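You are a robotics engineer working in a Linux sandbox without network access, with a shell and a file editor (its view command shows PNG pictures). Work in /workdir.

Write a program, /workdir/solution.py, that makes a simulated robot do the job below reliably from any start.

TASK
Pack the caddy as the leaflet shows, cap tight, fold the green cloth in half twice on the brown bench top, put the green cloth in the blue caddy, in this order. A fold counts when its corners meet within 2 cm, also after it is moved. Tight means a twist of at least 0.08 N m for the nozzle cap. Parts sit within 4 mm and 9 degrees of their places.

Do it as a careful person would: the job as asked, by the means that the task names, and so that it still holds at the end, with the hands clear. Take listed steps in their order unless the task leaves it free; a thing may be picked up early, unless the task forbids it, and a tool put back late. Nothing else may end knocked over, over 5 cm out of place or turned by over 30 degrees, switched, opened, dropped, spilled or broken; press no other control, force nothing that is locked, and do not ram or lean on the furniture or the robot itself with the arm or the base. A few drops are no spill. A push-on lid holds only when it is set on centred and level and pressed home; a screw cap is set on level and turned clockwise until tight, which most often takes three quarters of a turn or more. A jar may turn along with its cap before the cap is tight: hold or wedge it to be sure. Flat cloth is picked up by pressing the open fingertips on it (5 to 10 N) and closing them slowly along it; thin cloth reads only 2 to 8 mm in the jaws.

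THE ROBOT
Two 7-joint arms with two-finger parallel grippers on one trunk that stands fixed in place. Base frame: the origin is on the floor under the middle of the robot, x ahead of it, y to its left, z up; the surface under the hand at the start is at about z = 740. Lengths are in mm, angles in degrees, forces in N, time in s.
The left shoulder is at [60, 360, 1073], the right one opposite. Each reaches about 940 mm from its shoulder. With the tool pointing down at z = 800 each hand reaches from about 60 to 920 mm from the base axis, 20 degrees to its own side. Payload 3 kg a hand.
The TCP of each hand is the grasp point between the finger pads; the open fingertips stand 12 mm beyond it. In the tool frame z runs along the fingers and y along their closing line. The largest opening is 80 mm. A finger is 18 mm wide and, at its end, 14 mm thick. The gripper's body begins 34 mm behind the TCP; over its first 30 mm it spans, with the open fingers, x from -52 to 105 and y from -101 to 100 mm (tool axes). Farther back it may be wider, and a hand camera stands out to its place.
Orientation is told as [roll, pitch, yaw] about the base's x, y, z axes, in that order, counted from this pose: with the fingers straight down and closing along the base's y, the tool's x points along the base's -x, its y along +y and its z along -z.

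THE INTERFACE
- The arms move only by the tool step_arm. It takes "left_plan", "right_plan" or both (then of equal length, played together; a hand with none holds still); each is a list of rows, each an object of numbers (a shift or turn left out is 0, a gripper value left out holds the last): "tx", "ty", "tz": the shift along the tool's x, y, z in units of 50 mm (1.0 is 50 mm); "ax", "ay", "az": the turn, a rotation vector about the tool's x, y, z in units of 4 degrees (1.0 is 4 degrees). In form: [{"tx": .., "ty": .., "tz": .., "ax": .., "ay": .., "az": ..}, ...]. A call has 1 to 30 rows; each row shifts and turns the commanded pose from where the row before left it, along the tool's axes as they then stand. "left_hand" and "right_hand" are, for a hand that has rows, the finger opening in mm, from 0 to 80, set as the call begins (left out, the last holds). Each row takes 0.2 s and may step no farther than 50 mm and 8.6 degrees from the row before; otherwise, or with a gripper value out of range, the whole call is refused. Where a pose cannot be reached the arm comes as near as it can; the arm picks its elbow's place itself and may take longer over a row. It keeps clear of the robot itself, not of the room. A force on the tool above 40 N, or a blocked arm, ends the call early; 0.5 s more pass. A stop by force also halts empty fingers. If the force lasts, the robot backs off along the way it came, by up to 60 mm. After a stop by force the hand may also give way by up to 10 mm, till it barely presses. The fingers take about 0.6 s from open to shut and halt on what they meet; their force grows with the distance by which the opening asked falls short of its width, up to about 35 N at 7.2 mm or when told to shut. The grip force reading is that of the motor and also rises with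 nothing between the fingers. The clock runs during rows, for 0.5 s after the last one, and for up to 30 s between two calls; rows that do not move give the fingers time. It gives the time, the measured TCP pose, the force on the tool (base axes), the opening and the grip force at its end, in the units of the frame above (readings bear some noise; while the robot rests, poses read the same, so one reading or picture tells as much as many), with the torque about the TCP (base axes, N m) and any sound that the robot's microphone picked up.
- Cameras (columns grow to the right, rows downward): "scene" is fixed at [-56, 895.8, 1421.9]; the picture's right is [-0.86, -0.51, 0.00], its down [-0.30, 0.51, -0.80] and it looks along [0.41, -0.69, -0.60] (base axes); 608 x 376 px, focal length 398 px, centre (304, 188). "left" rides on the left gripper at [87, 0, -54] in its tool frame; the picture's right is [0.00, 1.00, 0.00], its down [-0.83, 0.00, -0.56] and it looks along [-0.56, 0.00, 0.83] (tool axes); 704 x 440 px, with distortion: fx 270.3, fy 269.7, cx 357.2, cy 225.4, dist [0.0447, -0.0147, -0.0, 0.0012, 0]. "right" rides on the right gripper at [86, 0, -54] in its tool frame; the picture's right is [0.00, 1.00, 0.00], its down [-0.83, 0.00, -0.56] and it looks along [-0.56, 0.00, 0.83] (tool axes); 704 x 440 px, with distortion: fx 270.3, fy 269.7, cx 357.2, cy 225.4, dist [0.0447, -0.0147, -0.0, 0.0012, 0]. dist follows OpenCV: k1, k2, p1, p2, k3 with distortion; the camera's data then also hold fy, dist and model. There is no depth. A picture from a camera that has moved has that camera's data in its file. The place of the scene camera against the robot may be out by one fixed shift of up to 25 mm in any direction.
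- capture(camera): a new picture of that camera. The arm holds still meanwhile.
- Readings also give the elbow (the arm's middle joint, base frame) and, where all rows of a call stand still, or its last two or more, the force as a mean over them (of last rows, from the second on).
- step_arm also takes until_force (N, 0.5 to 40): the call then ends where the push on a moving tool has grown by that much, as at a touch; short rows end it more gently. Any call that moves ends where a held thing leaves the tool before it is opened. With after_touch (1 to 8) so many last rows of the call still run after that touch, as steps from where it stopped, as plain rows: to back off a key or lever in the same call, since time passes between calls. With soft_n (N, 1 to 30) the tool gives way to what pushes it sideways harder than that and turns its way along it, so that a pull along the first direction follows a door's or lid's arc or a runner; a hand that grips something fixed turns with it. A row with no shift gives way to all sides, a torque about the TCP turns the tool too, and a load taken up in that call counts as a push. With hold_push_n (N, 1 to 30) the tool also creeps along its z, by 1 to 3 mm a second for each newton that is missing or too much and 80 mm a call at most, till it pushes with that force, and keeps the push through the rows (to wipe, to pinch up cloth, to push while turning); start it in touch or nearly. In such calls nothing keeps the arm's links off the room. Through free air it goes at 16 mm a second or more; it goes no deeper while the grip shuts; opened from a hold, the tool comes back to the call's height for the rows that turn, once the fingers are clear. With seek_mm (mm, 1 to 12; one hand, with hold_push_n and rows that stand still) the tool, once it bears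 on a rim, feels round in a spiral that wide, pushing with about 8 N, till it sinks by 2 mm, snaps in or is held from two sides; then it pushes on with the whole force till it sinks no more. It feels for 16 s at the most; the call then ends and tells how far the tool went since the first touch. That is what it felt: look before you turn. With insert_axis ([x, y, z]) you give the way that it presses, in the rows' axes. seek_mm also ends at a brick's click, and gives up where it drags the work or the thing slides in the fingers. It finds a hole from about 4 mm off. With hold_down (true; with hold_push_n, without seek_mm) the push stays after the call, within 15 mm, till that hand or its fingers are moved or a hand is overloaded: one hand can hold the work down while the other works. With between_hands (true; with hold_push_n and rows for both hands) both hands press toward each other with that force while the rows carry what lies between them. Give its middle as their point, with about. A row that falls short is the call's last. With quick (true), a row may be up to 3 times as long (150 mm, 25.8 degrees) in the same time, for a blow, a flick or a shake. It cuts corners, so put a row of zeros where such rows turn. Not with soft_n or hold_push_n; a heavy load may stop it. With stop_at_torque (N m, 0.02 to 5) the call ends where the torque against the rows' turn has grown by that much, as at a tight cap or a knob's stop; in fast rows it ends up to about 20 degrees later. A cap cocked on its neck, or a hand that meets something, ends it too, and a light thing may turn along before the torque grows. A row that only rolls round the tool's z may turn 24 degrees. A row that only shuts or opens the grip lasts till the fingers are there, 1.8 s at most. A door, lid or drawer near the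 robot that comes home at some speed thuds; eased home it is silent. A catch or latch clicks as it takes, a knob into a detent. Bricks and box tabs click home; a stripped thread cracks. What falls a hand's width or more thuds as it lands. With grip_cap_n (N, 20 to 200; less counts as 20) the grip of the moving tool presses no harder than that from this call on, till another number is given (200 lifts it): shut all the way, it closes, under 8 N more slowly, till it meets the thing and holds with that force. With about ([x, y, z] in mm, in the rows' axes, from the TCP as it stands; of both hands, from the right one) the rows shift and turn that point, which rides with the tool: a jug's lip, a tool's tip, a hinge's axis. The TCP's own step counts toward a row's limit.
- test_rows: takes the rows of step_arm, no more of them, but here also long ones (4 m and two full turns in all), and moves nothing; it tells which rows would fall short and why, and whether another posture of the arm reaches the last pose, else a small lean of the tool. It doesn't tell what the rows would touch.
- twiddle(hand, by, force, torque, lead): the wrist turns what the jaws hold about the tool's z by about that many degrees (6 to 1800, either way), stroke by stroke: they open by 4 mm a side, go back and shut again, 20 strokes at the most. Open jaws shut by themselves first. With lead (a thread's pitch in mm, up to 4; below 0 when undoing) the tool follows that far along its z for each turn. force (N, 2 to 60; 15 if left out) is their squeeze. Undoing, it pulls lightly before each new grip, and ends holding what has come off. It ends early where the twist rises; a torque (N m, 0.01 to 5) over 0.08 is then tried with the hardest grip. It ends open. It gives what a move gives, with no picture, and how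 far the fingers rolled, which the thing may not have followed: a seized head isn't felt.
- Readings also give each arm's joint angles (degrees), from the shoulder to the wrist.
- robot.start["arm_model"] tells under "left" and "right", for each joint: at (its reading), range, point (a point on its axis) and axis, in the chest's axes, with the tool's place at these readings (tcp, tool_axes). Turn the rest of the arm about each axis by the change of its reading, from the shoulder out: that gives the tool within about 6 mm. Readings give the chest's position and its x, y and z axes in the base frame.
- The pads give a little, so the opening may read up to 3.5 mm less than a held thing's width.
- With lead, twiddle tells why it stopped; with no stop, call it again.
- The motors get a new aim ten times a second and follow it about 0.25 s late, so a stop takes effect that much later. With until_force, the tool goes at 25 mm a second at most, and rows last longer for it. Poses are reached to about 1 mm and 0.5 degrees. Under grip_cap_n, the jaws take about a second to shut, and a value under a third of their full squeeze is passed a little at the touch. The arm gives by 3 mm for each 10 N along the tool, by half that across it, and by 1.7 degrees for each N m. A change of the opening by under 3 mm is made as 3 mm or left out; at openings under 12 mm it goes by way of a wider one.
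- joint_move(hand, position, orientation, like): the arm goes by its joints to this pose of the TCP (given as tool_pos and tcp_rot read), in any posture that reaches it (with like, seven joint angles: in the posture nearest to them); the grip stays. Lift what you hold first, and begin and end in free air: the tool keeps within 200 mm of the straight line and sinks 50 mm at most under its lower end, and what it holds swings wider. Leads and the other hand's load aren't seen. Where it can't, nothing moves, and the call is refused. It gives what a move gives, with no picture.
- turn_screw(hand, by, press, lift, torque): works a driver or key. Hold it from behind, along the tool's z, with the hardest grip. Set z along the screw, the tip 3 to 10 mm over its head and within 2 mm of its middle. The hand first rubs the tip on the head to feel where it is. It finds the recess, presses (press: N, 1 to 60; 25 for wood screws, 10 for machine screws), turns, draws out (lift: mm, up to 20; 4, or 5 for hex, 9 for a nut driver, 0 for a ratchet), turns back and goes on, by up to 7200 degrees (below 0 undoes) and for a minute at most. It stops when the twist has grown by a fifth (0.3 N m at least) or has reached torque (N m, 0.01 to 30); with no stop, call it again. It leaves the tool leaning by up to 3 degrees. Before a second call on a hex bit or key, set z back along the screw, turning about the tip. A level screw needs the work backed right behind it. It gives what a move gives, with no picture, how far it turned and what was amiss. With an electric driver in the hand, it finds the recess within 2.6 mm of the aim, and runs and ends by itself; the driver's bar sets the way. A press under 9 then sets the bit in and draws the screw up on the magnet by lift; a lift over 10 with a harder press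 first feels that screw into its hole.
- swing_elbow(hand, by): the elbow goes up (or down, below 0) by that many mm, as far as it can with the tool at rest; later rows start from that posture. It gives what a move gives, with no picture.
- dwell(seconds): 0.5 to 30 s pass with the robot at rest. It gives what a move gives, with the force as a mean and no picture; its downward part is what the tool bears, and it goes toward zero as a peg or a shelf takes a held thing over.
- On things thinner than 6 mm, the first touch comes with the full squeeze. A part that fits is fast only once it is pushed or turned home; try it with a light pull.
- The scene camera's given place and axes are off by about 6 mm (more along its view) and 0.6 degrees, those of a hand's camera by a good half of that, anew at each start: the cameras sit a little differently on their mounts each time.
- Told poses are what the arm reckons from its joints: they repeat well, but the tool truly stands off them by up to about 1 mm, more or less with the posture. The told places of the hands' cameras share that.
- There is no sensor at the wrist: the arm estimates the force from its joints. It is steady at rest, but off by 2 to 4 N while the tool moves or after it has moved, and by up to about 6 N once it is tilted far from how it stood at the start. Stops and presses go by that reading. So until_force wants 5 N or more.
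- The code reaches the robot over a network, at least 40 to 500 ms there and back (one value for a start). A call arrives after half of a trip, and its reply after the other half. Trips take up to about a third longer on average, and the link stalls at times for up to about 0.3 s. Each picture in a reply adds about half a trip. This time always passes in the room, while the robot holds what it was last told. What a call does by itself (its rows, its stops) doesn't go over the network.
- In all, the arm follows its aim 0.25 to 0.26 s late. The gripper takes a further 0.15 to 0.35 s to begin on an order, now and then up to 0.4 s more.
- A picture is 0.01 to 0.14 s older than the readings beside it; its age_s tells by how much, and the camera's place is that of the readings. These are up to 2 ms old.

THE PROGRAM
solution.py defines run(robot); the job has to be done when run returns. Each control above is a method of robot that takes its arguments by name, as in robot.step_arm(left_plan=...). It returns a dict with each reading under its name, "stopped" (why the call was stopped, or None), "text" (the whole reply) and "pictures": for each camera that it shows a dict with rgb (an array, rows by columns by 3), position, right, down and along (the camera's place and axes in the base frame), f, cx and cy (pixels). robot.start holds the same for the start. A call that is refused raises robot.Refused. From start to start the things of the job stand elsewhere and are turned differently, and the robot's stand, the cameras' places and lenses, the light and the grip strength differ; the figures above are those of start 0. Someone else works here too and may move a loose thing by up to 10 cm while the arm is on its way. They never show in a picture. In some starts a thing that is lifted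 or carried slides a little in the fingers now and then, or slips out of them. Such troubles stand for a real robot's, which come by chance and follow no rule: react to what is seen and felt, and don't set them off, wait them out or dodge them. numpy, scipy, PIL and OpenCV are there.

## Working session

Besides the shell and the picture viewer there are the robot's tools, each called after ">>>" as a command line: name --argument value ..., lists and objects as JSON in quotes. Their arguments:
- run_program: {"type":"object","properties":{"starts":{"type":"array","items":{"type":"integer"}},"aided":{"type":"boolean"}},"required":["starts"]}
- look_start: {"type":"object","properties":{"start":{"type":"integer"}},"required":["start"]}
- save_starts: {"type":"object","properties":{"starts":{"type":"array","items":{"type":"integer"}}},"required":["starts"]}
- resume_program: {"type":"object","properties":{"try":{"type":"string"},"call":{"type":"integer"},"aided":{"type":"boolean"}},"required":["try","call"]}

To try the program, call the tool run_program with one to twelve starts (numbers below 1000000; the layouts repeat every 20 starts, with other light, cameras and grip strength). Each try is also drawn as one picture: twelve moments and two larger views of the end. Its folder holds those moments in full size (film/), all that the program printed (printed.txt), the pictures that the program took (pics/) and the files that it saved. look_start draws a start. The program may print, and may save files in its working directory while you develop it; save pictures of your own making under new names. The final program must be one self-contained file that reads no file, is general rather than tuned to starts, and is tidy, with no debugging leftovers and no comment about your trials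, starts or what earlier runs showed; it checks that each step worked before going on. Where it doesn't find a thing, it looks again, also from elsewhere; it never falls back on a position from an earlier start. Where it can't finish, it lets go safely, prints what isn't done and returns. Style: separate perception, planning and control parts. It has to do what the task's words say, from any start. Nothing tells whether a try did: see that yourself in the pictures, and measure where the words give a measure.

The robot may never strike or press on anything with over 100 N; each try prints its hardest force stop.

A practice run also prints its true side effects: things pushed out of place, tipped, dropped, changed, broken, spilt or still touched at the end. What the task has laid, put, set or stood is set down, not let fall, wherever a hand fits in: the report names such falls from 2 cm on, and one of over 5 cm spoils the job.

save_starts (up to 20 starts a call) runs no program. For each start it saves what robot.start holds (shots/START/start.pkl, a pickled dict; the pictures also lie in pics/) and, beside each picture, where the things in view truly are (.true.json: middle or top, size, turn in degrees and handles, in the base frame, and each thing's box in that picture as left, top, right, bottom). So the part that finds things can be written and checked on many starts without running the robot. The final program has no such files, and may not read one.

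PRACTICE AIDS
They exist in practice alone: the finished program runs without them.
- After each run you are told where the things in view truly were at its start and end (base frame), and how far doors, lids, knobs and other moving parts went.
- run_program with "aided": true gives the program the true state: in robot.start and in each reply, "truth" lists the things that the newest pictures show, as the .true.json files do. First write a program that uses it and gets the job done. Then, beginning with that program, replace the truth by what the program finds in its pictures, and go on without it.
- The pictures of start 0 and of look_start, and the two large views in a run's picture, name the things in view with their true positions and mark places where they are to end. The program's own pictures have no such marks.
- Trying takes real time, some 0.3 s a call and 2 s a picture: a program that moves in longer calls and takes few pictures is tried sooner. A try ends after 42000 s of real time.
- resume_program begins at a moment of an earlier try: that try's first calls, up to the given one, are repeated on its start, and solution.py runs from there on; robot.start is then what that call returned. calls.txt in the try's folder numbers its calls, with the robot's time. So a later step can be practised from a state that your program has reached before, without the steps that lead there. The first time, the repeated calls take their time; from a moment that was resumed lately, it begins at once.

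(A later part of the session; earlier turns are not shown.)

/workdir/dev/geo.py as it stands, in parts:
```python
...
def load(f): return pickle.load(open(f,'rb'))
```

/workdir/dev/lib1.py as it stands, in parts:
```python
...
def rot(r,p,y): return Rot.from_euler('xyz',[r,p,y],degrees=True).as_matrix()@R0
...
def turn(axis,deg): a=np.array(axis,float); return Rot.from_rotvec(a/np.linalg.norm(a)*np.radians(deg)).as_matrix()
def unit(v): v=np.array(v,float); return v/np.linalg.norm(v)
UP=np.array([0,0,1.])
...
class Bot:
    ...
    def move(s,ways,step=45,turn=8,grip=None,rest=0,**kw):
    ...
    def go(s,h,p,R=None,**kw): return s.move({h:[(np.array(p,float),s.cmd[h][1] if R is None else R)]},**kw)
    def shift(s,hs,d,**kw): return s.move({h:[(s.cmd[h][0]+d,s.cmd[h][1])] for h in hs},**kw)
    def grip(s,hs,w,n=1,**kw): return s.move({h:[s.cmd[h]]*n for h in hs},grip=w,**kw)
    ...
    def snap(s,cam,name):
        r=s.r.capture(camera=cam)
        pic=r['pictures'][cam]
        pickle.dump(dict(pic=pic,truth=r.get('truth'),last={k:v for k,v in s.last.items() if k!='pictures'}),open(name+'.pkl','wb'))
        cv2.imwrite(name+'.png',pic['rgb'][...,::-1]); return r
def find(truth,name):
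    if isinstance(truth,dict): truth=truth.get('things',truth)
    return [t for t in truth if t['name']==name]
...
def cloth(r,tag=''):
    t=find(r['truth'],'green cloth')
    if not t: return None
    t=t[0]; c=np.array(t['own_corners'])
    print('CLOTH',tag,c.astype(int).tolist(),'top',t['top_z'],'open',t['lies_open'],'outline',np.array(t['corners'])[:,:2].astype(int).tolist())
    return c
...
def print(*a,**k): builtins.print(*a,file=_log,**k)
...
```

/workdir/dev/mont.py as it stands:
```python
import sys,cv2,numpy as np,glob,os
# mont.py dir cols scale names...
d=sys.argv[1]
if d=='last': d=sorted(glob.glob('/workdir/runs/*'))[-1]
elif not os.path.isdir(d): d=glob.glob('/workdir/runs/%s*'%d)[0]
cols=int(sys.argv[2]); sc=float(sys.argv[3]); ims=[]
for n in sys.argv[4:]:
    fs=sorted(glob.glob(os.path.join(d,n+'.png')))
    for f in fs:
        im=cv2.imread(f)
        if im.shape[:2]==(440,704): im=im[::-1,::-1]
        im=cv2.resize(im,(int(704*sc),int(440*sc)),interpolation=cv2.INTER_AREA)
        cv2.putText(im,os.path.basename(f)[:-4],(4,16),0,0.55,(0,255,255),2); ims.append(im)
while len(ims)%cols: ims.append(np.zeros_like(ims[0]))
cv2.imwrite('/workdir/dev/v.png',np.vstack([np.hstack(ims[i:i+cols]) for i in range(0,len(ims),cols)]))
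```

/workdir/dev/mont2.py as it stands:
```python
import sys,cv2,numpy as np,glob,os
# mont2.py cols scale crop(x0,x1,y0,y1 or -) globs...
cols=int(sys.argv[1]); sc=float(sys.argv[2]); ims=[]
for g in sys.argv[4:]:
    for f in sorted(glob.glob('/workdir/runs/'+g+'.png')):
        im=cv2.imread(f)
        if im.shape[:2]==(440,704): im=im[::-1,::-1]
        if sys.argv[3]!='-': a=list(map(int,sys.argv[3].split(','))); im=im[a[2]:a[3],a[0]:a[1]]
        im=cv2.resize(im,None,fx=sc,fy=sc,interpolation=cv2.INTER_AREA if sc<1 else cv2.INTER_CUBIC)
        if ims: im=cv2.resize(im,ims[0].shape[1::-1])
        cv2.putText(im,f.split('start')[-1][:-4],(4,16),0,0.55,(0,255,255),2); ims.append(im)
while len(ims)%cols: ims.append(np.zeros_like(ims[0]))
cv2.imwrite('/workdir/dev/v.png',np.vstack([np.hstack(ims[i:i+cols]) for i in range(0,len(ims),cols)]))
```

```bash
cd /workdir; cat dev/e9.py; echo ------; sed -n 1,80p dev/e6.py; ls runs; ls runs/011_start20
```

```text
def tool(yaw,tilt=0):
    """tilt about the closing line; positive: the hand leans toward its camera's side"""
    R=rot(0,0,yaw); return turn(R[:,1],-tilt)@R
def yaw_to(b,h,p,yaw,tilt=0):
    y0,t0=b.yaw[h],b.tilt[h]; p0=b.cmd[h][0]; b.yaw[h]=yaw; b.tilt[h]=tilt
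    return [(p0+(p-p0)*k/6,tool(y0+(yaw-y0)*k/6,t0+(tilt-t0)*k/6)) for k in range(1,7)]
def touch(b,hs):
    for h in hs: b.go(h,b.cmd[h][0]-UP*20,step=1.5,until_force=5)
def pinch(b,spots,tag,op=40,F=7,z0=762,**kw):
    hs=list(spots)
    b.move({h:yaw_to(b,h,np.array([*spots[h][0][:2],860.]),*spots[h][1:]) for h in hs},grip=op)
    b.move({h:[(np.array([*spots[h][0][:2],z]),b.cmd[h][1]) for z in (785,z0)] for h in hs})
    touch(b,hs)
    b.grip(hs,0,n=5,hold_push_n=F,**kw)
    print('PINCH',tag,[b.last[h+'_grip_width'] for h in hs])
    for h in hs: b.snap(h,tag+h[0])
def pair(b,poses,**kw):
    d=b.cmd['left'][0]-b.cmd['right'][0]; W=np.linalg.norm(d[:2]); a0=np.degrees(np.arctan2(d[1],d[0]))
    p0=b.cmd['right'][0]; ways={h:[] for h in H}; R={h:b.cmd[h][1] for h in H}; ap=a0
    for p,a in poses:
        p=np.array(p,float); n=int(max(1,np.ceil(abs(a-ap)/5)))
        for k in range(1,n+1):
            q=p0+(p-p0)*k/n; ak=ap+(a-ap)*k/n; T=turn(UP,ak-a0)
            ways['right'].append((q,T@R['right'])); ways['left'].append((q+turn(UP,ak)@[W,0,0],T@R['left']))
        p0,ap=p,a
    for h in H: b.yaw[h]+=ap-a0
    b.move(ways,**kw)
def heading(b):
    d=b.cmd['left'][0]-b.cmd['right'][0]; return np.degrees(np.arctan2(d[1],d[0]))
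def both(b,tag):
    b.snap('left',tag+'l'); return cloth(b.snap('right',tag+'r'),tag)
def release(b,tag,mode,out,op=40):
    if mode=='air': b.grip(H,op)
    else:
        touch(b,H)
        if mode=='press': b.grip(H,op,n=5,hold_push_n=4)
        if mode=='plain': b.grip(H,op,n=3)
        if mode=='shift': b.move({h:[(b.cmd[h][0]+out*20*k/5,b.cmd[h][1]) for k in (0,0,1,2,3,4,5)] for h in H},grip=op)
    both(b,tag+'o')
    b.shift(H,UP*110); return both(b,tag)
def run(robot):
    b=Bot(robot); b.yaw={h:0 for h in H}; b.tilt={h:0 for h in H}
    n=start_no()//20
    mode,off,op2,F2=[('press',31,40,7),('plain',31,40,10),('shift',45,60,7),('air',14,40,15),('press',31,60,10),('plain',31,50,5)][n]
    A,B,C,D=cloth(robot.start); idx=[0,1,2,3]
    cad=[t for t in find(robot.start['truth'],'blue caddy') if 'top' in t][0]['top']; cx,cy=cad[0],cad[1]-35
    ex=unit(C-B); ey=np.cross(UP,ex); th=np.degrees(np.arctan2(ex[1],ex[0]))
    IN,SIDE=31,16
    pinch(b,{'right':(B+ey*IN+ex*SIDE,th),'left':(C+ey*IN-ex*SIDE,th)},'a0')
    x0=max(cx-140,410); x1=x0+160; yc=cy+205
    hang=320-IN-20+12
    p=b.cmd['right'][0]; a=heading(b)
    pair(b,[([p[0],p[1],830],a),([min(p[0],380),max(p[1],yc),740+hang+30],a),([x1+20,yc+SIDE,740+hang+30],90)],step=30,rest=2)
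    pair(b,[([x1-40,yc+SIDE,740+hang-10],90),([x0-15,yc+SIDE,740+hang-165],90)],step=20)
    A,B,C,D=both(b,'a3')
    tg={'right':A+[-off,SIDE,0],'left':D+[-off,-SIDE,0]}
    b.move({h:[(np.array([tg[h][0]+dx,tg[h][1],z]),b.cmd[h][1]) for dx,z in ((-90,835),(-40,795),(0,765))] for h in H},step=20)
    both(b,'a4')
    A,B,C,D=release(b,'a5',mode,np.array([1.,0,0]))
    print('FOLD1',mode,B-A,C-D)
    far=(A+B)/2; ey=unit((C+D)/2-far); ex=np.cross(ey,UP); th=np.degrees(np.arctan2(ex[1],ex[0]))
    far=far+ey*abs((A-B)@ey)/2; farx=far-ex*abs((A-B)@ex)/2
    b.shift(['right'],np.array([-100,0,0]))
    IN=op2/2+11
    pinch(b,{'right':(far+ey*IN-ex*(155-SIDE),th,12),'left':(farx+ey*IN-ex*SIDE,th-180,12)},'b0',op2,F2,766)
    p=b.cmd['right'][0]; a=heading(b)
    pair(b,[([p[0],p[1]+20,830],a)],step=20); both(b,'b1')
    hang=400-IN-op2/2+12
    pair(b,[([x0+SIDE,yc+40,740+hang+30],0),([x0+SIDE,yc-20,740+hang+30],0)],step=30,rest=2)
    both(b,'b2')
------
SH={'left':np.array([60,360.]),'right':np.array([60,-360.])}
def yaw_to(b,h,p,yaw):
    """go with explicit yaw unwinding"""
    y0=b.yaw[h]; n=int(max(1,np.ceil(abs(yaw-y0)/60))); p0=b.cmd[h][0]
    b.yaw[h]=yaw
    return [(p0+(p-p0)*k/6,rot(0,0,y0+(yaw-y0)*k/6)) for k in range(1,7)]
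def pinch(b,spots,tag,op=40,F=7):
    hs=list(spots)
    b.move({h:yaw_to(b,h,np.array([*spots[h][0][:2],860.]),spots[h][1]) for h in hs},grip=op)
    b.move({h:[(np.array([*spots[h][0][:2],z]),b.cmd[h][1]) for z in (780,762)] for h in hs})
    for h in hs:
        b.go(h,b.cmd[h][0]-UP*14,step=1.5,until_force=5)
    b.grip(hs,0,n=5,hold_push_n=F)
    for h in hs: b.snap(h,tag+h[0])
def pair(b,poses,**kw):
    """poses: (right hand position, direction of the left hand from it in degrees)"""
    d=b.cmd['left'][0]-b.cmd['right'][0]; W=np.linalg.norm(d[:2]); a0=np.degrees(np.arctan2(d[1],d[0]))
    p0=b.cmd['right'][0]; ways={h:[] for h in H}; R={h:b.cmd[h][1] for h in H}; ap=a0
    for p,a in poses:
        p=np.array(p,float); n=int(max(1,np.ceil(abs(a-ap)/5)))
        for k in range(1,n+1):
            q=p0+(p-p0)*k/n; ak=ap+(a-ap)*k/n; T=turn(UP,ak-a0)
            ways['right'].append((q,T@R['right'])); ways['left'].append((q+turn(UP,ak)@[W,0,0],T@R['left']))
        p0,ap=p,a
    for h in H: b.yaw[h]+=ap-a0
    b.move(ways,**kw)
def heading(b):
    d=b.cmd['left'][0]-b.cmd['right'][0]; return np.degrees(np.arctan2(d[1],d[0]))
def both(b,tag):
    b.snap('left',tag+'l'); return cloth(b.snap('right',tag+'r'),tag)
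def release(b,tag):
    b.grip(H,40); b.shift(H,UP*110); return both(b,tag)
def run(robot):
    b=Bot(robot); b.yaw={h:0 for h in H}
    A,B,C,D=cloth(robot.start)
    if A[1]<B[1] or C[0]<B[0]:
        cs=sorted([A,B,C,D],key=lambda c:c[0]); B,A=sorted(cs[:2],key=lambda c:c[1]); C,D=sorted(cs[2:],key=lambda c:c[1])
    own=np.array(find(robot.start['truth'],'green cloth')[0]['own_corners']); idx=[int(np.argmin(np.linalg.norm(own-c,axis=1))) for c in (A,B,C,D)]
    cad=[t for t in find(robot.start['truth'],'blue caddy') if 'top' in t][0]['top']; cx,cy=cad[0],cad[1]-35
    wall=cy+148
    ex=unit(C-B); ey=np.cross(UP,ex); th=np.degrees(np.arctan2(ex[1],ex[0]))
    IN,SIDE=31,12
    gl=C+ey*IN-ex*SIDE
    pull=max(0,np.linalg.norm(gl[:2]-SH['left'])-760)*1.1
    spots={'right':(B+ey*IN+ex*(SIDE+4),th)}
    if pull>0:
        pinch(b,spots,'p0'); b.shift(['right'],UP*20-ex*pull,step=20); spots={}
        A,B,C,D=cloth(b.snap('left','p1'),'pulled')[idx]
        gl=C+ey*IN-ex*SIDE
    spots['left']=(gl,th)
    pinch(b,spots,'a0'); both(b,'a1')
    x0=max(cx-140,410); x1=x0+160; yc=wall+60
    hang=320-IN-20+12
    p=b.cmd['right'][0]; a=heading(b)
    pair(b,[([p[0],p[1],830],a),([min(p[0],380),max(p[1],yc),740+hang+30],a),([x1+45,yc+SIDE,740+hang+30],90)],step=30,rest=2)
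    both(b,'a2')
    pair(b,[([x1-15,yc+SIDE,740+hang-10],90),([x0-15,yc+SIDE,740+hang-165],90)],step=20)
    A,B,C,D=both(b,'a3')[idx]
    tg={'right':A+[-34,SIDE,0],'left':D+[-34,-SIDE,0]}
    b.move({h:[(np.array([tg[h][0]+dx,tg[h][1],z]),b.cmd[h][1]) for dx,z in ((-90,835),(-40,795),(0,765))] for h in H},step=20)
    both(b,'a4')
    A,B,C,D=release(b,'a5')[idx]
    print('FOLD1',np.linalg.norm(A-B),np.linalg.norm(C-D))
    far=(A+B)/2; ey=unit((C+D)/2-far); ex=np.cross(ey,UP); th=np.degrees(np.arctan2(ex[1],ex[0]))
    b.shift(['right'],np.array([-100,0,0]))
    pinch(b,{'right':(far+ey*IN-ex*(155-SIDE),th),'left':(far+ey*IN-ex*SIDE,th-180)},'b0'); both(b,'b1')
    hang=400-IN-20+12; yc=wall+35
    p=b.cmd['right'][0]; a=heading(b)
    pair(b,[([p[0],p[1]+20,830],a),([x0+SIDE,yc+40,740+hang+30],0),([x0+SIDE,yc-45,740+hang+30],0)],step=30,rest=2)
    both(b,'b2')
    pair(b,[([x0+SIDE,yc+15,740+hang-10],0),([x0+SIDE,yc+210,740+hang-205],0)],step=20)
    A,B,C,D=both(b,'b3')[idx]
    W=np.linalg.norm(b.cmd['left'][0]-b.cmd['right'][0])
    t=(C+D)/2+[-SIDE,34,0]; tg={'left':t,'right':t-[W,0,0]}
    b.move({h:[(np.array([tg[h][0],tg[h][1]+dx,z]),b.cmd[h][1]) for dx,z in ((110,855),(45,800),(0,768))] for h in H},step=20)
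    both(b,'b4')
    c=release(b,'b5')[idx]
    print('FOLD2',np.linalg.norm(c[:,None]-c[None],axis=2).max())
    m=c.mean(0)
    b.shift(['left'],np.array([0,150,0]))
002_start0
003_start0
004_start0
004_start20
004_start40
005_start0
005_start100
005_start20
005_start40
005_start60
005_start80
006_start0
006_start20
006_start40
006_start60
007_start0
007_start13
007_start15
007_start7
008_start0
009_start0
009_start20
009_start40
009_start60
009_start80
010_start0
011_start0
011_start100
011_start20
011_start40
011_start60
011_start80
012_start0
012_start100
012_start20
012_start40
012_start60
012_start80
013_start0
013_start100
013_start20
013_start40
013_start60
013_start80
014_start0
014_start113
014_start134
014_start155
014_start21
014_start44
014_start66
014_start87
015_start107
015_start27
015_start47
015_start67
015_start7
015_start87
a0l.pkl
a0l.png
a0r.pkl
a0r.png
a3l.pkl
a3l.png
a3r.pkl
a3r.png
a4l.pkl
a4l.png
a4r.pkl
a4r.png
a5l.pkl
a5l.png
a5ol.pkl
a5ol.png
a5or.pkl
a5or.png
a5r.pkl
a5r.png
b0l.pkl
b0l.png
b0r.pkl
b0r.png
b1l.pkl
b1l.png
b1r.pkl
b1r.png
b2l.pkl
b2l.png
b2r.pkl
b2r.png
calls.txt
film
film.png
log.txt
pics
printed.txt
solution.py
```

```bash
cd /workdir; for d in runs/013_start{0,40,60,80} runs/014*; do echo "== $d"; grep -hE "^FINAL|^PINCH c|^CLOTH c1|^CLOTH c21|^CLOTH b21" $d/log.txt | cut -c1-112; done; grep -n "op3\|in3" runs/013_start40/solution.py | head; python3 dev/mont2.py 4 0.55 - '013_start40/b21r' '013_start40/c0r' '013_start40/c1r' '013_start40/c21r' '014_start87/b21r' '014_start87/c0r' '014_start87/c1r' '014_start87/c21r' '014_start134/b21r' '014_start134/c0r' '014_start134/c1r' '014_start134/c21r'
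```

```text
== runs/013_start0
CLOTH b21 [[635, 131, 741], [638, 147, 741], [585, 128, 741], [618, 123, 743]] top 777.0 open 0.28 outline [[467
PINCH c0 [0.0, 3.1]
CLOTH c1 [[511, -11, 747], [489, 5, 747], [468, 18, 748], [505, -41, 747]] top 920.0 open 0.14 outline [[400, -1
CLOTH c21 [[512, -10, 747], [485, 8, 747], [464, 22, 750], [505, -45, 747]] top 809.0 open 0.14 outline [[400, -
FINAL 78.60661549767933 [[92.0, 15.0, 747.0], [65.0, 33.0, 747.0], [44.0, 47.0, 750.0], [85.0, -20.0, 747.0]]
== runs/013_start40
CLOTH b21 [[640, 124, 741], [640, 135, 741], [626, 124, 741], [625, 121, 745]] top 768.0 open 0.27 outline [[481
PINCH c0 [7.1, 6.5]
CLOTH c1 [[312, -119, 815], [326, -113, 809], [320, -87, 822], [315, -127, 830]] top 922.0 open 0.1 outline [[31
CLOTH c21 [[312, -81, 747], [329, -85, 747], [317, -69, 747], [315, -70, 750]] top 794.0 open 0.19 outline [[312
FINAL 20.73644135332772 [[-108.0, -56.0, 747.0], [-91.0, -60.0, 747.0], [-103.0, -44.0, 747.0], [-105.0, -45.0, 
== runs/013_start60
CLOTH b21 [[654, 121, 742], [650, 122, 741], [632, 106, 741], [641, 117, 747]] top 768.0 open 0.27 outline [[491
PINCH c0 [3.4, 4.2]
CLOTH c1 [[326, -110, 790], [319, -108, 789], [301, -96, 789], [330, -121, 803]] top 950.0 open 0.07 outline [[3
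CLOTH c21 [[332, -102, 750], [322, -99, 749], [305, -99, 747], [334, -91, 753]] top 779.0 open 0.28 outline [[30
FINAL 30.675723300355934 [[-88.0, -77.0, 750.0], [-98.0, -74.0, 749.0], [-115.0, -74.0, 747.0], [-86.0, -66.0, 7
== runs/013_start80
CLOTH b21 [[646, 122, 741], [647, 141, 741], [619, 121, 741], [631, 120, 743]] top 771.0 open 0.26 outline [[496
PINCH c0 [2.4, 7.2]
CLOTH c1 [[466, -74, 747], [476, -76, 747], [413, -55, 747], [327, -112, 809]] top 931.0 open 0.11 outline [[316
CLOTH c21 [[466, -75, 747], [477, -75, 749], [416, -51, 747], [336, -91, 747]] top 802.0 open 0.2 outline [[316,
FINAL 141.9189909772473 [[46.0, -50.0, 747.0], [57.0, -50.0, 749.0], [-4.0, -26.0, 747.0], [-84.0, -66.0, 747.0]
== runs/014_start0
CLOTH b21 [[688, 249, 741], [618, 283, 742], [613, 303, 743], [660, 198, 741]] top 783.0 open 0.22 outline [[468
PINCH c0 [3.9, 3.4]
CLOTH c1 [[337, -109, 849], [397, -83, 769], [414, -62, 754], [309, -109, 885]] top 968.0 open 0.11 outline [[30
CLOTH c21 [[330, -51, 747], [398, -98, 747], [413, -62, 747], [296, -1, 747]] top 792.0 open 0.26 outline [[314,
FINAL 140.8 [[-90.0, -26.0, 747.0], [-22.0, -73.0, 747.0], [-7.0, -37.0, 747.0], [-124.0, 24.0, 747.0]]
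== runs/014_start113
CLOTH b21 [[626, 92, 741], [593, 88, 742], [582, 72, 741], [597, 64, 741]] top 763.0 open 0.31 outline [[440, 26
PINCH c0 [2.3, 7.0]
CLOTH c1 [[594, -162, 774], [574, -155, 798], [536, -163, 801], [537, -171, 800]] top 977.0 open 0.08 outline [[
CLOTH c21 [[607, -174, 747], [585, -162, 749], [572, -157, 748], [568, -179, 747]] top 808.0 open 0.19 outline [
FINAL 39.3 [[37.0, -49.0, 747.0], [15.0, -37.0, 749.0], [2.0, -32.0, 748.0], [-2.0, -54.0, 747.0]]
== runs/014_start134
CLOTH b21 [[628, 59, 742], [630, 72, 741], [607, 60, 741], [610, 45, 741]] top 772.0 open 0.28 outline [[459, 59
PINCH c0 [2.9, 3.2]
CLOTH c1 [[558, -142, 799], [562, -132, 795], [552, -131, 794], [550, -153, 821]] top 966.0 open 0.07 outline [[
CLOTH c21 [[532, -162, 747], [527, -155, 748], [516, -157, 747], [515, -175, 747]] top 811.0 open 0.18 outline [
FINAL 23.3 [[-88.0, -37.0, 747.0], [-93.0, -30.0, 748.0], [-104.0, -32.0, 747.0], [-105.0, -50.0, 747.0]]
== runs/014_start155
CLOTH b21 [[614, 142, 742], [637, 170, 741], [609, 144, 741], [600, 128, 741]] top 771.0 open 0.28 outline [[464
PINCH c0 [3.1, 5.1]
CLOTH c1 [[756, -95, 741], [755, -39, 744], [489, -110, 793], [487, -109, 835]] top 968.0 open 0.18 outline [[46
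CLOTH c21 [[744, -92, 741], [753, -19, 741], [486, -107, 747], [475, -66, 748]] top 818.0 open 0.33 outline [[48
FINAL 282.0 [[174.0, -67.0, 741.0], [183.0, 6.0, 741.0], [-84.0, -82.0, 747.0], [-95.0, -41.0, 748.0]]
== runs/014_start21
CLOTH b21 [[645, 94, 741], [605, 81, 743], [599, 69, 741], [613, 77, 743]] top 772.0 open 0.29 outline [[458, 81
PINCH c0 [7.7, 6.6]
CLOTH c1 [[640, -112, 747], [585, -105, 754], [500, -143, 798], [513, -152, 821]] top 971.0 open 0.1 outline [[4
CLOTH c21 [[635, -112, 755], [591, -106, 748], [552, -122, 747], [588, -173, 747]] top 883.0 open 0.15 outline [
FINAL 84.0 [[65.0, -37.0, 755.0], [21.0, -31.0, 748.0], [-18.0, -47.0, 747.0], [18.0, -98.0, 747.0]]
== runs/014_start44
CLOTH b21 [[642, 87, 741], [606, 67, 741], [599, 62, 741], [620, 73, 743]] top 776.0 open 0.27 outline [[474, 25
PINCH c0 [8.7, 7.8]
CLOTH c1 [[462, -225, 792], [416, -218, 810], [402, -213, 807], [427, -220, 815]] top 979.0 open 0.09 outline [[
CLOTH c21 [[453, -211, 747], [409, -189, 748], [399, -189, 747], [417, -192, 749]] top 789.0 open 0.26 outline [
FINAL 58.3 [[-17.0, -86.0, 747.0], [-61.0, -64.0, 748.0], [-71.0, -64.0, 747.0], [-53.0, -67.0, 749.0]]
== runs/014_start66
CLOTH b21 [[656, 160, 741], [614, 146, 741], [600, 137, 741], [627, 136, 741]] top 770.0 open 0.29 outline [[477
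PINCH c0 [2.9, 7.7]
CLOTH c1 [[491, -131, 785], [477, -117, 809], [459, -120, 808], [464, -120, 813]] top 970.0 open 0.08 outline [[
CLOTH c21 [[489, -112, 747], [472, -86, 747], [453, -86, 747], [452, -88, 759]] top 783.0 open 0.26 outline [[42
FINAL 45.7 [[-31.0, -87.0, 747.0], [-48.0, -61.0, 747.0], [-67.0, -61.0, 747.0], [-68.0, -63.0, 759.0]]
== runs/014_start87
CLOTH b21 [[625, 61, 742], [627, 73, 741], [602, 59, 741], [610, 55, 745]] top 770.0 open 0.28 outline [[471, 25
PINCH c0 [2.8, 10.1]
CLOTH c1 [[546, -144, 747], [556, -147, 748], [389, -241, 798], [390, -249, 824]] top 969.0 open 0.13 outline [[
CLOTH c21 [[545, -144, 747], [554, -146, 750], [354, -219, 747], [347, -272, 747]] top 851.0 open 0.25 outline [
FINAL 242.4 [[75.0, 31.0, 747.0], [84.0, 29.0, 750.0], [-116.0, -44.0, 747.0], [-123.0, -97.0, 747.0]]
133:    op1,F,lean,op2,op3,in3=[(40,7,0,60,60,41),(40,10,25,50,60,25),(60,10,0,60,70,46),(60,14,25,70,60,10),(50,10,15,60,50,36),(50,7,35,40,80,30)][n]
153:    pinch(b,{'right':(m+[-152+in3,24,0],90,10),'left':(m+[-152+in3,172,0],90,-10)},'c0',op3,max(F,10),780)
155:    p=b.cmd['right'][0]; L=152-in3-op3/2+12
158:    c=lay(b,'c2',np.array([0,1.,0]),L,[cx-W/2,cy-35],min(lean,10),op3,776,746)
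```

View /workdir/dev/v.png

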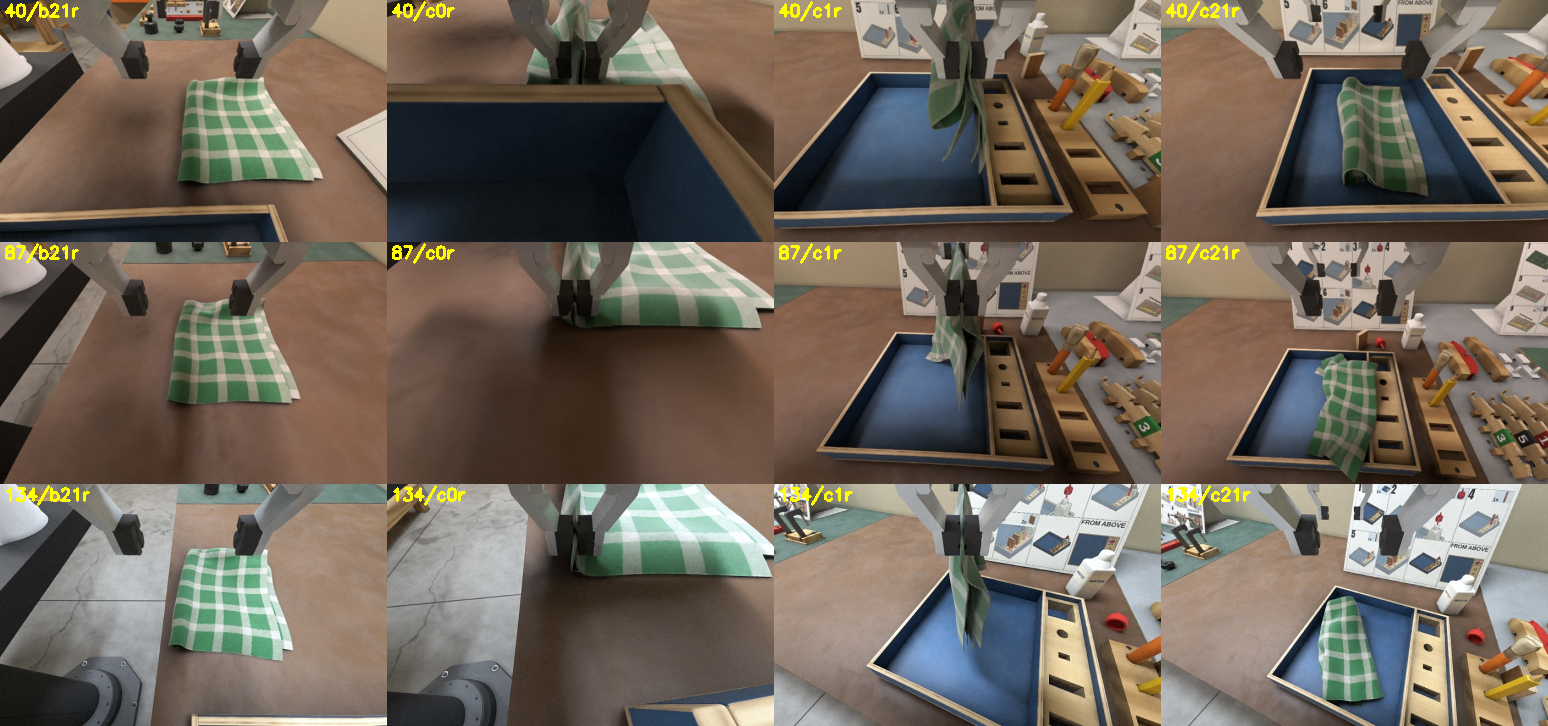

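```bash
cd /workdir
cut -c1-110 runs/013_start40/calls.txt | tail -45; python3 - <<'E'
import json,glob
for s in range(20):
    T={}
    for f in glob.glob(f'shots/{s}/pics/*.true.json'):
        d=json.load(open(f)); d=d['things'] if isinstance(d,dict) else d
        for t in d: T[t['name']+('T' if 'top' in t else '')]=t
    print(s,T['blue caddy']['centre'][:2],T['green cloth']['centre'][:2],end=' | ')
E
```

```text
9 25.0 s step_arm
10 25.0 s capture
11 25.1 s capture
12 29.1 s step_arm
13 29.2 s capture
14 29.3 s capture
15 31.1 s step_arm
16 32.3 s step_arm
17 32.3 s capture
18 32.4 s capture
19 37.0 s step_arm
20 38.1 s step_arm
21 41.2 s step_arm
22 43.8 s step_arm
23 50.2 s step_arm
24 50.2 s capture
25 50.3 s capture
26 54.1 s step_arm
27 54.1 s capture
28 54.2 s capture
29 57.5 s step_arm
30 57.5 s capture
31 57.6 s capture
32 59.5 s step_arm
33 60.6 s step_arm
34 60.7 s capture
35 60.8 s capture
36 62.6 s step_arm
37 63.7 s step_arm
38 67.1 s step_arm
39 70.4 s step_arm
40 76.8 s step_arm
41 76.9 s capture
42 77.0 s capture
43 83.5 s step_arm
44 85.1 s step_arm
45 85.2 s capture
46 85.2 s capture
47 88.2 s step_arm
48 88.3 s capture
49 88.4 s capture
50 90.2 s step_arm
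51 92.1 s step_arm
52 92.2 s capture
53 92.2 s capture
0 [420.0, -60.0] [484.0, 323.0] | 1 [570.0, -110.0] [635.0, 307.0] | 2 [570.0, -110.0] [640.0, 284.0] | 3 [520.0, -110.0] [595.0, 295.0] | 4 [470.0, -160.0] [557.0, 244.0] | 5 [520.0, -160.0] [602.0, 249.0] | Traceback (most recent call last):
  File "<stdin>", line 7, in <module>
KeyError: 'blue caddy'
```

```bash
cd /workdir; python3 - <<'E'
import json,glob
for s in range(20):
    T={}
    for f in glob.glob(f'shots/{s}/pics/*.true.json'):
        d=json.load(open(f)); d=d['things'] if isinstance(d,dict) else d
        for t in d: T[t['name']+('T' if 'top' in t else '')]=t
    b=T['brown bench topT']['top']; print(s,(int(b[0]-175),int(b[1]-195)),T['green cloth']['centre'][:2] if 'green cloth' in T else None,end=' | ')
E
cat > dev/lib2.py <<'E'
def tool(yaw,tilt=0,roll=0):
    """tilt about the closing line (positive: leans toward its camera's side); roll: lean toward tool +y"""
    R=rot(0,0,yaw); R=turn(R[:,1],-tilt)@R; return turn(R[:,0],roll)@R
def yaw_to(b,h,p,yaw,tilt=0):
    y0,t0=b.yaw[h],b.tilt[h]; p0=b.cmd[h][0]; b.yaw[h]=yaw; b.tilt[h]=tilt
    return [(p0+(p-p0)*k/6,tool(y0+(yaw-y0)*k/6,t0+(tilt-t0)*k/6)) for k in range(1,7)]
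def fly(b,h,p,yaw=None,tilt=None,**kw):
    return b.move({h:yaw_to(b,h,np.array(p,float),b.yaw[h] if yaw is None else yaw,b.tilt[h] if tilt is None else tilt)},**kw)
def touch(b,hs):
    for h in hs: b.go(h,b.cmd[h][0]-UP*25,step=1.5,until_force=5)
def pinch(b,spots,tag,op=40,F=7,z0=762,shut=0,**kw):
    hs=list(spots)
    b.move({h:yaw_to(b,h,np.array([*spots[h][0][:2],850.]),*spots[h][1:]) for h in hs},grip=op)
    b.move({h:[(np.array([*spots[h][0][:2],z]),b.cmd[h][1]) for z in (z0+20,z0)] for h in hs})
    touch(b,hs)
    b.grip(hs,shut,n=4,hold_push_n=F,**kw)
    print('PINCH',tag,[b.last[h+'_grip_width'] for h in hs])
def pair(b,poses,**kw):
    d=b.cmd['left'][0]-b.cmd['right'][0]; W=np.linalg.norm(d[:2]); a0=np.degrees(np.arctan2(d[1],d[0]))
    p0=b.cmd['right'][0]; ways={h:[] for h in H}; R={h:b.cmd[h][1] for h in H}; ap=a0
    for p,a in poses:
        p=np.array(p,float); n=int(max(1,np.ceil(abs(a-ap)/5)))
        for k in range(1,n+1):
            q=p0+(p-p0)*k/n; ak=ap+(a-ap)*k/n; T=turn(UP,ak-a0)
            ways['right'].append((q,T@R['right'])); ways['left'].append((q+turn(UP,ak)@[W,0,0],T@R['left']))
        p0,ap=p,a
    for h in H: b.yaw[h]+=ap-a0
    b.move(ways,**kw)
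def heading(b):
    d=b.cmd['left'][0]-b.cmd['right'][0]; return np.degrees(np.arctan2(d[1],d[0]))
def dirv(a): return np.array([np.cos(np.radians(a)),np.sin(np.radians(a)),0])
def ang(v): return np.degrees(np.arctan2(v[1],v[0]))
def mirror(P,Q):
    P=np.array(P)[:,:2]; Q=np.array(Q)[:,:2]; o=(P.mean(0)+Q.mean(0))/2
    zp=(P-o)@[1,1j]; zq=(Q-o)@[1,1j]; a=np.angle((zp*zq).sum())/2; n=np.array([-np.sin(a),np.cos(a),0])
    return np.array([*o,741]),n*np.sign(n[:2]@(Q-P).mean(0))
def spread(c): return round(np.linalg.norm(c[:,None]-c[None],axis=2).max(),1)
def see(b,tag,cams=('right',)):
    for c in cams: r=b.snap(c,tag+c[0])
    b.truth=r['truth']; return cloth(r,tag)
def state(b,tag):
    t=find(b.last['truth'],'green cloth')
    if not t: print('ST',tag,'unseen'); return
    c=np.array(t[0]['own_corners']); print('ST',tag,c.astype(int).tolist(),'spread',spread(c),'w',[b.last[h+'_grip_width'] for h in H]); return c
def adopt(b):
    """yaw and tilt of the hands as they stand"""
    b.yaw={};b.tilt={}
    for h in H:
        R=b.cmd[h][1]; y=ang(R[:,1])-90; p=b.cmd[h][0]; az=ang(p-[60,360 if h=='left' else -360,0]); mid=az+(-45 if h=='left' else 45)
        b.yaw[h]=(y-mid+180)%360-180+mid; b.tilt[h]=np.degrees(np.arcsin(-R[2,0]))
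def lay(b,hs,out,L,end,lean=8,zend=25,floor=740,drag=10,step=20):
    """hanging cloth of length L below the TCP; the first hand ends at end"""
    end=np.array([*end[:2],0.]); ax=np.cross(UP,out); start=end-out*(L-15+drag)
    off={h:(b.cmd[h][0]-b.cmd[hs[0]][0])*[1,1,0] for h in hs}; R={h:b.cmd[h][1] for h in hs}
    pts=[(-25,L+22,0),(15,L-8,0),(L*.5+drag/2,L*.5+8,lean/2),(L-42+drag,zend+22,lean),(L-15+drag,zend,lean)]
    b.move({h:[(start+out*s+UP*(floor+z)+off[h],turn(ax,t)@R[h]) for s,z,t in pts] for h in hs},step=step)
    return R
def letgo(b,hs,out,R,op=60):
    b.grip(hs,op,n=2)
    b.move({h:[(b.cmd[h][0]+out*5+UP*30,b.cmd[h][1]),(b.cmd[h][0]+out*5+UP*110,R[h])] for h in hs})
E
cat > dev/e13.py <<'E'
def run(robot):
    b=Bot(robot); adopt(b); print(b.yaw,b.tilt)
    c=see(b,'s0'); K=c.mean(0)
    F=np.array([470.,120,741]); M=np.array([481.,312,741])
    ex=np.array([1.,0,0]); ey=np.array([0,1.,0])
    # T4: tunnel on the packet, axis across the open edge
    ap=np.array([K[0]-52,K[1]-3,741])
    fly(b,'right',[ap[0],ap[1]-130,900],-90+180,0,grip=45)
    pinch(b,{'left':(ap+ey*80,-90,18)},'t',70,8,772,shut=28); state(b,'tunnel')
    see(b,'t1',('right',))
    fly(b,'right',[ap[0],ap[1]-60,860],90,20); see(b,'t2',('right','left'))
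    b.move({'left':[b.cmd['left']]*3},grip=18,hold_push_n=8); see(b,'t3',('right',))
    b.move({'left':[(b.cmd['left'][0]+UP*4,b.cmd['left'][1])]}); b.grip(['left'],70,n=2); b.shift(['left'],UP*90); see(b,'t4',('right',))
    # T3: carry by the centre corner alone
    d=unit((K-M)*[1,1,0])
    fly(b,'right',[ap[0],ap[1]-200,950],90,0)
    pinch(b,{'left':(M+d*28,ang(d)-90,0)},'m',70,10,780); state(b,'M'); see(b,'m1',('right','left'))
    p=b.cmd['left'][0]
    b.move({'left':[(p+d*60+UP*120,b.cmd['left'][1]),(p+d*150+UP*270,b.cmd['left'][1])]},step=25,rest=4); state(b,'hang'); see(b,'m2',('right','left','scene'))
    R=lay(b,['left'],-d,235,M+d*10,5,25); see(b,'m3',('right',))
    letgo(b,['left'],-d,R); c=see(b,'m4',('right','left')); print('END',spread(c))
E
cat dev/lib1.py dev/lib2.py dev/e13.py > solution.py; grep -n "b21" runs/013_start40/log.txt | cut -c1-250
```

```text
0 (420, -60) [484.0, 323.0] | 1 (570, -110) [635.0, 307.0] | 2 (570, -110) [640.0, 284.0] | 3 (520, -110) [595.0, 295.0] | 4 (470, -160) [557.0, 244.0] | 5 (520, -160) [602.0, 249.0] | 6 (520, -60) [571.0, 364.0] | 7 (470, -210) [566.0, 160.0] | 8 (520, -110) [591.0, 295.0] | 9 (520, -210) [574.0, 139.0] | 10 (570, -210) [608.0, 156.0] | 11 (570, -210) [611.0, 158.0] | 12 (470, -110) [537.0, 325.0] | 13 (570, -160) [689.0, 227.0] | 14 (620, -160) [668.0, 198.0] | 15 (570, -60) [622.0, 318.0] | 16 (470, -110) [539.0, 328.0] | 17 (520, -210) [573.0, 176.0] | 18 (470, -110) [567.0, 265.0] | 19 (520, -160) [621.0, 231.0] | 46:CLOTH b21 [[640, 124, 741], [640, 135, 741], [626, 124, 741], [625, 121, 745]] top 768.0 open 0.27 outline [[481, 298], [469, 120], [640, 124], [633, 321]]
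```

>>> resume_program --try "013_start40" --call 35 --aided true

```text
start 40: the program ran to its end; ended at 107 s after 33 calls; force stops 0; side effects: none; picture: runs/016_start40/film.png
truly, at the start (base frame, mm): square bottle middle [741.0, -323.0, 795.0], turned -169.0 degrees; round brush middle [453.0, -270.0, 808.0], turned -90.0 degrees; flat pencil middle [407.0, -270.0, 806.0], turned -90.0 degrees; clamp pad middle [301.0, -324.0, 770.0], turned -11.0 degrees; clamp pad middle [604.0, -280.0, 770.0], turned -74.0 degrees; nozzle cap middle [601.0, -163.0, 755.0], turned -84.0 degrees; green cloth middle [484.0, 323.0, 741.0], its own corners [[299.0, 512.0, 741.0], [262.0, 192.0, 741.0], [662.0, 142.0, 741.0], [698.0, 462.0, 741.0]], 100% lying open; brown bench top top [595.0, 135.0, 740.0], turned -90.0 degrees; blue caddy top [420.0, -25.0, 746.0], turned -90.0 degrees; blue caddy middle [420.0, -60.0, 761.0], turned -90.0 degrees; leaflet middle [793.0, -24.0, 873.0], turned -90.0 degrees; tip block middle [563.0, -390.0, 760.0], turned -90.0 degrees; green rib middle [371.0, -372.0, 761.0], turned -90.0 degrees; black rib middle [366.0, -409.0, 761.0], turned -90.0 degrees; red rib middle [377.0, -446.0, 761.0], turned -90.0 degrees; root block middle [578.0, -465.0, 757.0], turned -90.0 degrees
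truly, at the end (base frame, mm): square bottle middle [741.0, -323.0, 795.0], turned -169.0 degrees; round brush middle [453.0, -270.0, 808.0], turned -90.0 degrees; flat pencil middle [407.0, -270.0, 806.0], turned -90.0 degrees; clamp pad middle [301.0, -324.0, 770.0], turned -11.0 degrees; clamp pad middle [604.0, -280.0, 770.0], turned -74.0 degrees; nozzle cap middle [601.0, -163.0, 755.0], turned -84.0 degrees; green cloth middle [536.0, 255.0, 746.0], its own corners [[620.0, 165.0, 741.0], [601.0, 162.0, 742.0], [592.0, 145.0, 741.0], [611.0, 163.0, 745.0]], 27% lying open; brown bench top top [595.0, 135.0, 740.0], turned -90.0 degrees; blue caddy top [420.0, -25.0, 746.0], turned -90.0 degrees; leaflet middle [793.0, -24.0, 873.0], turned -90.0 degrees; blue caddy middle [420.0, -60.0, 761.0], turned -90.0 degrees; upright c-clamp middle [570.0, 648.0, 793.0], turned -90.0 degrees; tip block middle [563.0, -390.0, 760.0], turned -90.0 degrees; star knob middle [455.0, 680.0, 750.0], turned -90.0 degrees; iron weight middle [355.0, 675.0, 770.0], turned -90.0 degrees; green rib middle [371.0, -372.0, 761.0], turned -90.0 degrees
```

```bash
cd /workdir; grep -E "^ST|^CLOTH|^PINCH|^END|TXT|STOP" runs/016*/log.txt | cut -c1-150; python3 dev/mont.py 016 3 0.72 t1r t2r t3r t4r m1r m2r m2s m3r m4r
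```

```text
CLOTH s0 [[640, 124, 741], [640, 135, 741], [626, 124, 741], [625, 121, 745]] top 768.0 open 0.27 outline [[481, 298], [469, 120], [640, 124], [633, 3
   STOP stopped in row 12 (left hand): the force on the tool changed by as much as was asked; the commanded pose now lies on the row's line, as far al
PINCH t [27.3]
ST tunnel [[636, 130, 741], [635, 141, 741], [622, 126, 741], [625, 127, 744]] spread 19.8 w [27.3, 45.3]
CLOTH t1 [[636, 130, 741], [635, 141, 741], [622, 126, 741], [625, 127, 744]] top 768.0 open 0.26 outline [[496, 314], [473, 123], [636, 130], [633, 3
CLOTH t2 [[636, 130, 741], [635, 141, 741], [622, 126, 741], [625, 127, 744]] top 768.0 open 0.26 outline [[495, 314], [473, 123], [636, 130], [633, 3
CLOTH t3 [[632, 130, 741], [630, 142, 741], [622, 126, 741], [622, 127, 747]] top 769.0 open 0.25 outline [[493, 310], [477, 123], [632, 130], [633, 3
CLOTH t4 [[649, 125, 741], [648, 137, 741], [636, 123, 741], [638, 123, 745]] top 768.0 open 0.27 outline [[504, 312], [480, 117], [649, 125], [641, 3
   STOP stopped in row 17 (left hand): the force on the tool changed by as much as was asked; the commanded pose now lies on the row's line, as far al
PINCH m [4.0]
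ST M [[622, 143, 741], [623, 155, 741], [610, 142, 741], [611, 142, 745]] spread 18.4 w [4.0, 45.3]
CLOTH m1 [[622, 143, 741], [623, 155, 741], [610, 142, 741], [611, 142, 745]] top 778.0 open 0.25 outline [[454, 145], [622, 143], [627, 337], [520, 3
ST hang [[605, 188, 815], [587, 186, 819], [565, 176, 806], [602, 180, 823]] spread 42.7 w [3.7, 45.3]
CLOTH m2 [[604, 189, 816], [587, 186, 819], [567, 173, 806], [601, 180, 823]] top 1043.0 open 0.1 outline [[529, 91], [548, 68], [660, 277], [646, 284
CLOTH m3 [[619, 166, 741], [601, 162, 742], [592, 145, 741], [611, 164, 745]] top 788.0 open 0.25 outline [[464, 297], [457, 153], [619, 166], [616, 3
CLOTH m4 [[620, 165, 741], [601, 162, 742], [592, 145, 741], [611, 163, 745]] top 777.0 open 0.27 outline [[478, 342], [454, 152], [620, 165], [617, 3
END 34.4
```

View /workdir/dev/v.png

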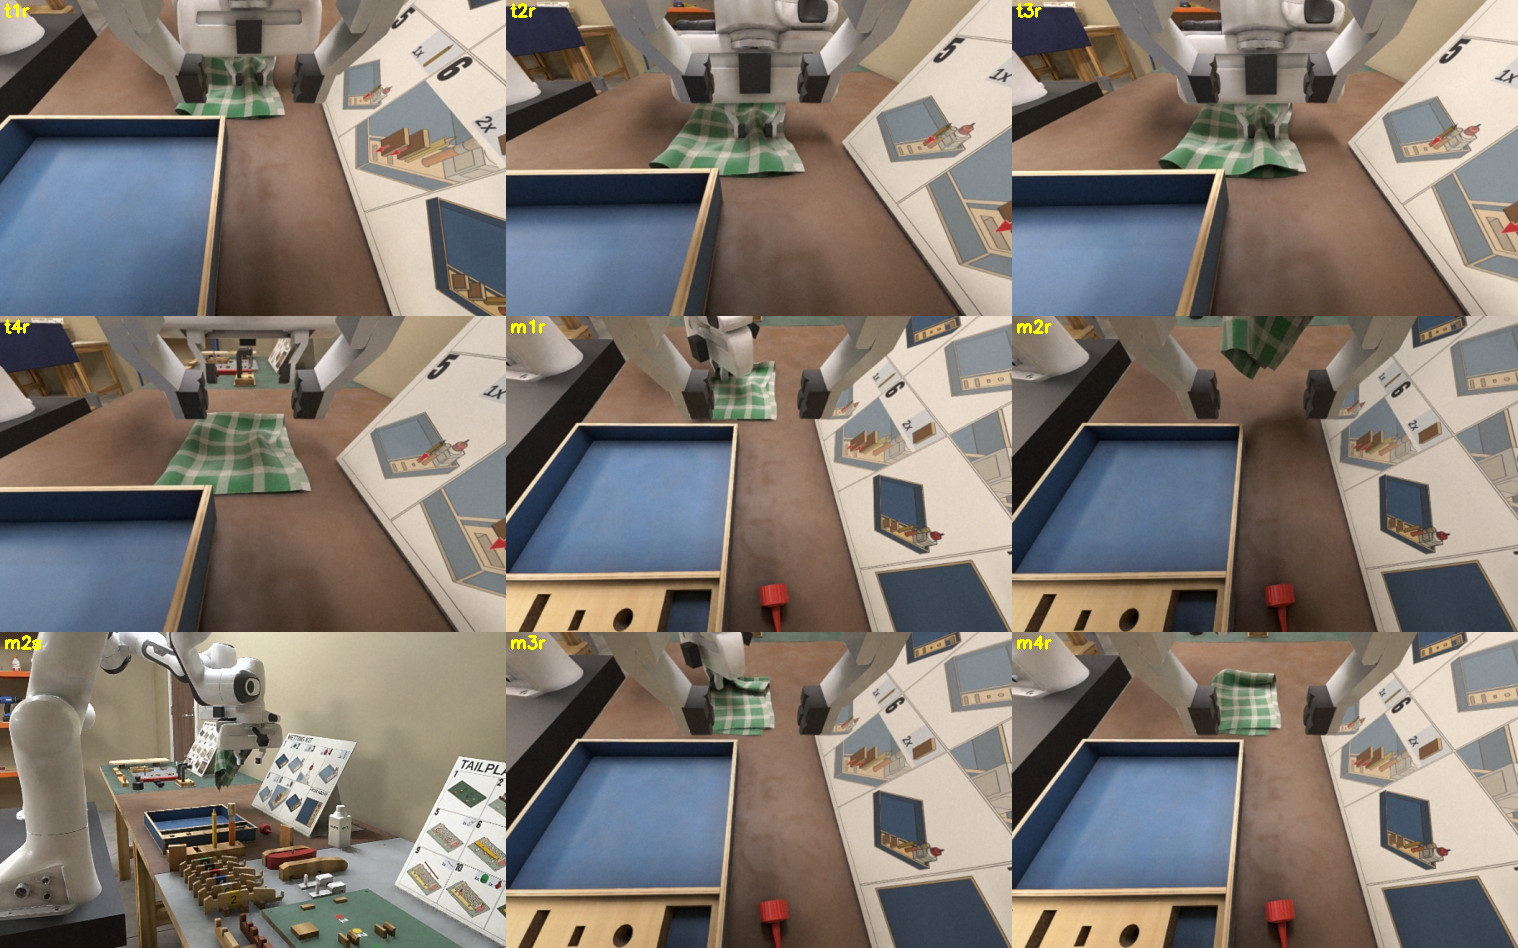

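```bash
cd /workdir
cat > dev/e14.py <<'E'
def edge_pose(psi,p,s):
    z=dirv(psi)*np.cos(np.radians(p))-UP*np.sin(np.radians(p)); y=s*(dirv(psi)*np.sin(np.radians(p))+UP*np.cos(np.radians(p)))
    return np.array([np.cross(y,z),y,z]).T
def run(robot):
    b=Bot(robot); adopt(b)
    for h,o,ys,psis in (('left','right',(150,250,350,450),(-75,-45,0,45)),('right','left',(-25,50,125),(75,45,0))):
        fly(b,o,[500,-500 if o=='right' else 560,1000],0); fly(b,h,[500,300 if h=='left' else -150,950],0)
        for s in (1,-1):
          for p in (25,45):
            for psi in psis:
                line=[]
                for y in ys:
                    txt=''
                    for x in (241,291,341,391,441):
                        R=edge_pose(psi,p,s); yaw=psi-90*s
                        w=[(np.array([x+120,y,900.]),tool(yaw*k/3)) for k in (1,2,3)]+[(np.array([x+30,y,820.]),edge_pose(psi,60,s)),(np.array([x,y,742.])-R[:,2]*30,R),(np.array([x,y,742.]),R)]
                        rows,_=b.rows({h:w},step=200,turn=40)
                        r=robot.test_rows(**{h+'_plan':rows[h]}); t=r['text']
                        bad=any('fall short' in k for k in r)
                        txt+='o' if not bad else 'T' if 'trunk' in t or 'body' in t or 'itself' in t else 'J' if 'joint' in t else 'x'
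                        if bad and x==241 and y==ys[1] and psi==psis[1]: print('   ',t[:400])
                    line.append('%d:%s'%(y,txt))
                print('RES',h,'s',s,'p',p,'psi',psi,*line)
E
cat dev/lib1.py dev/lib2.py dev/e14.py > solution.py
```

```text
(no output)
```

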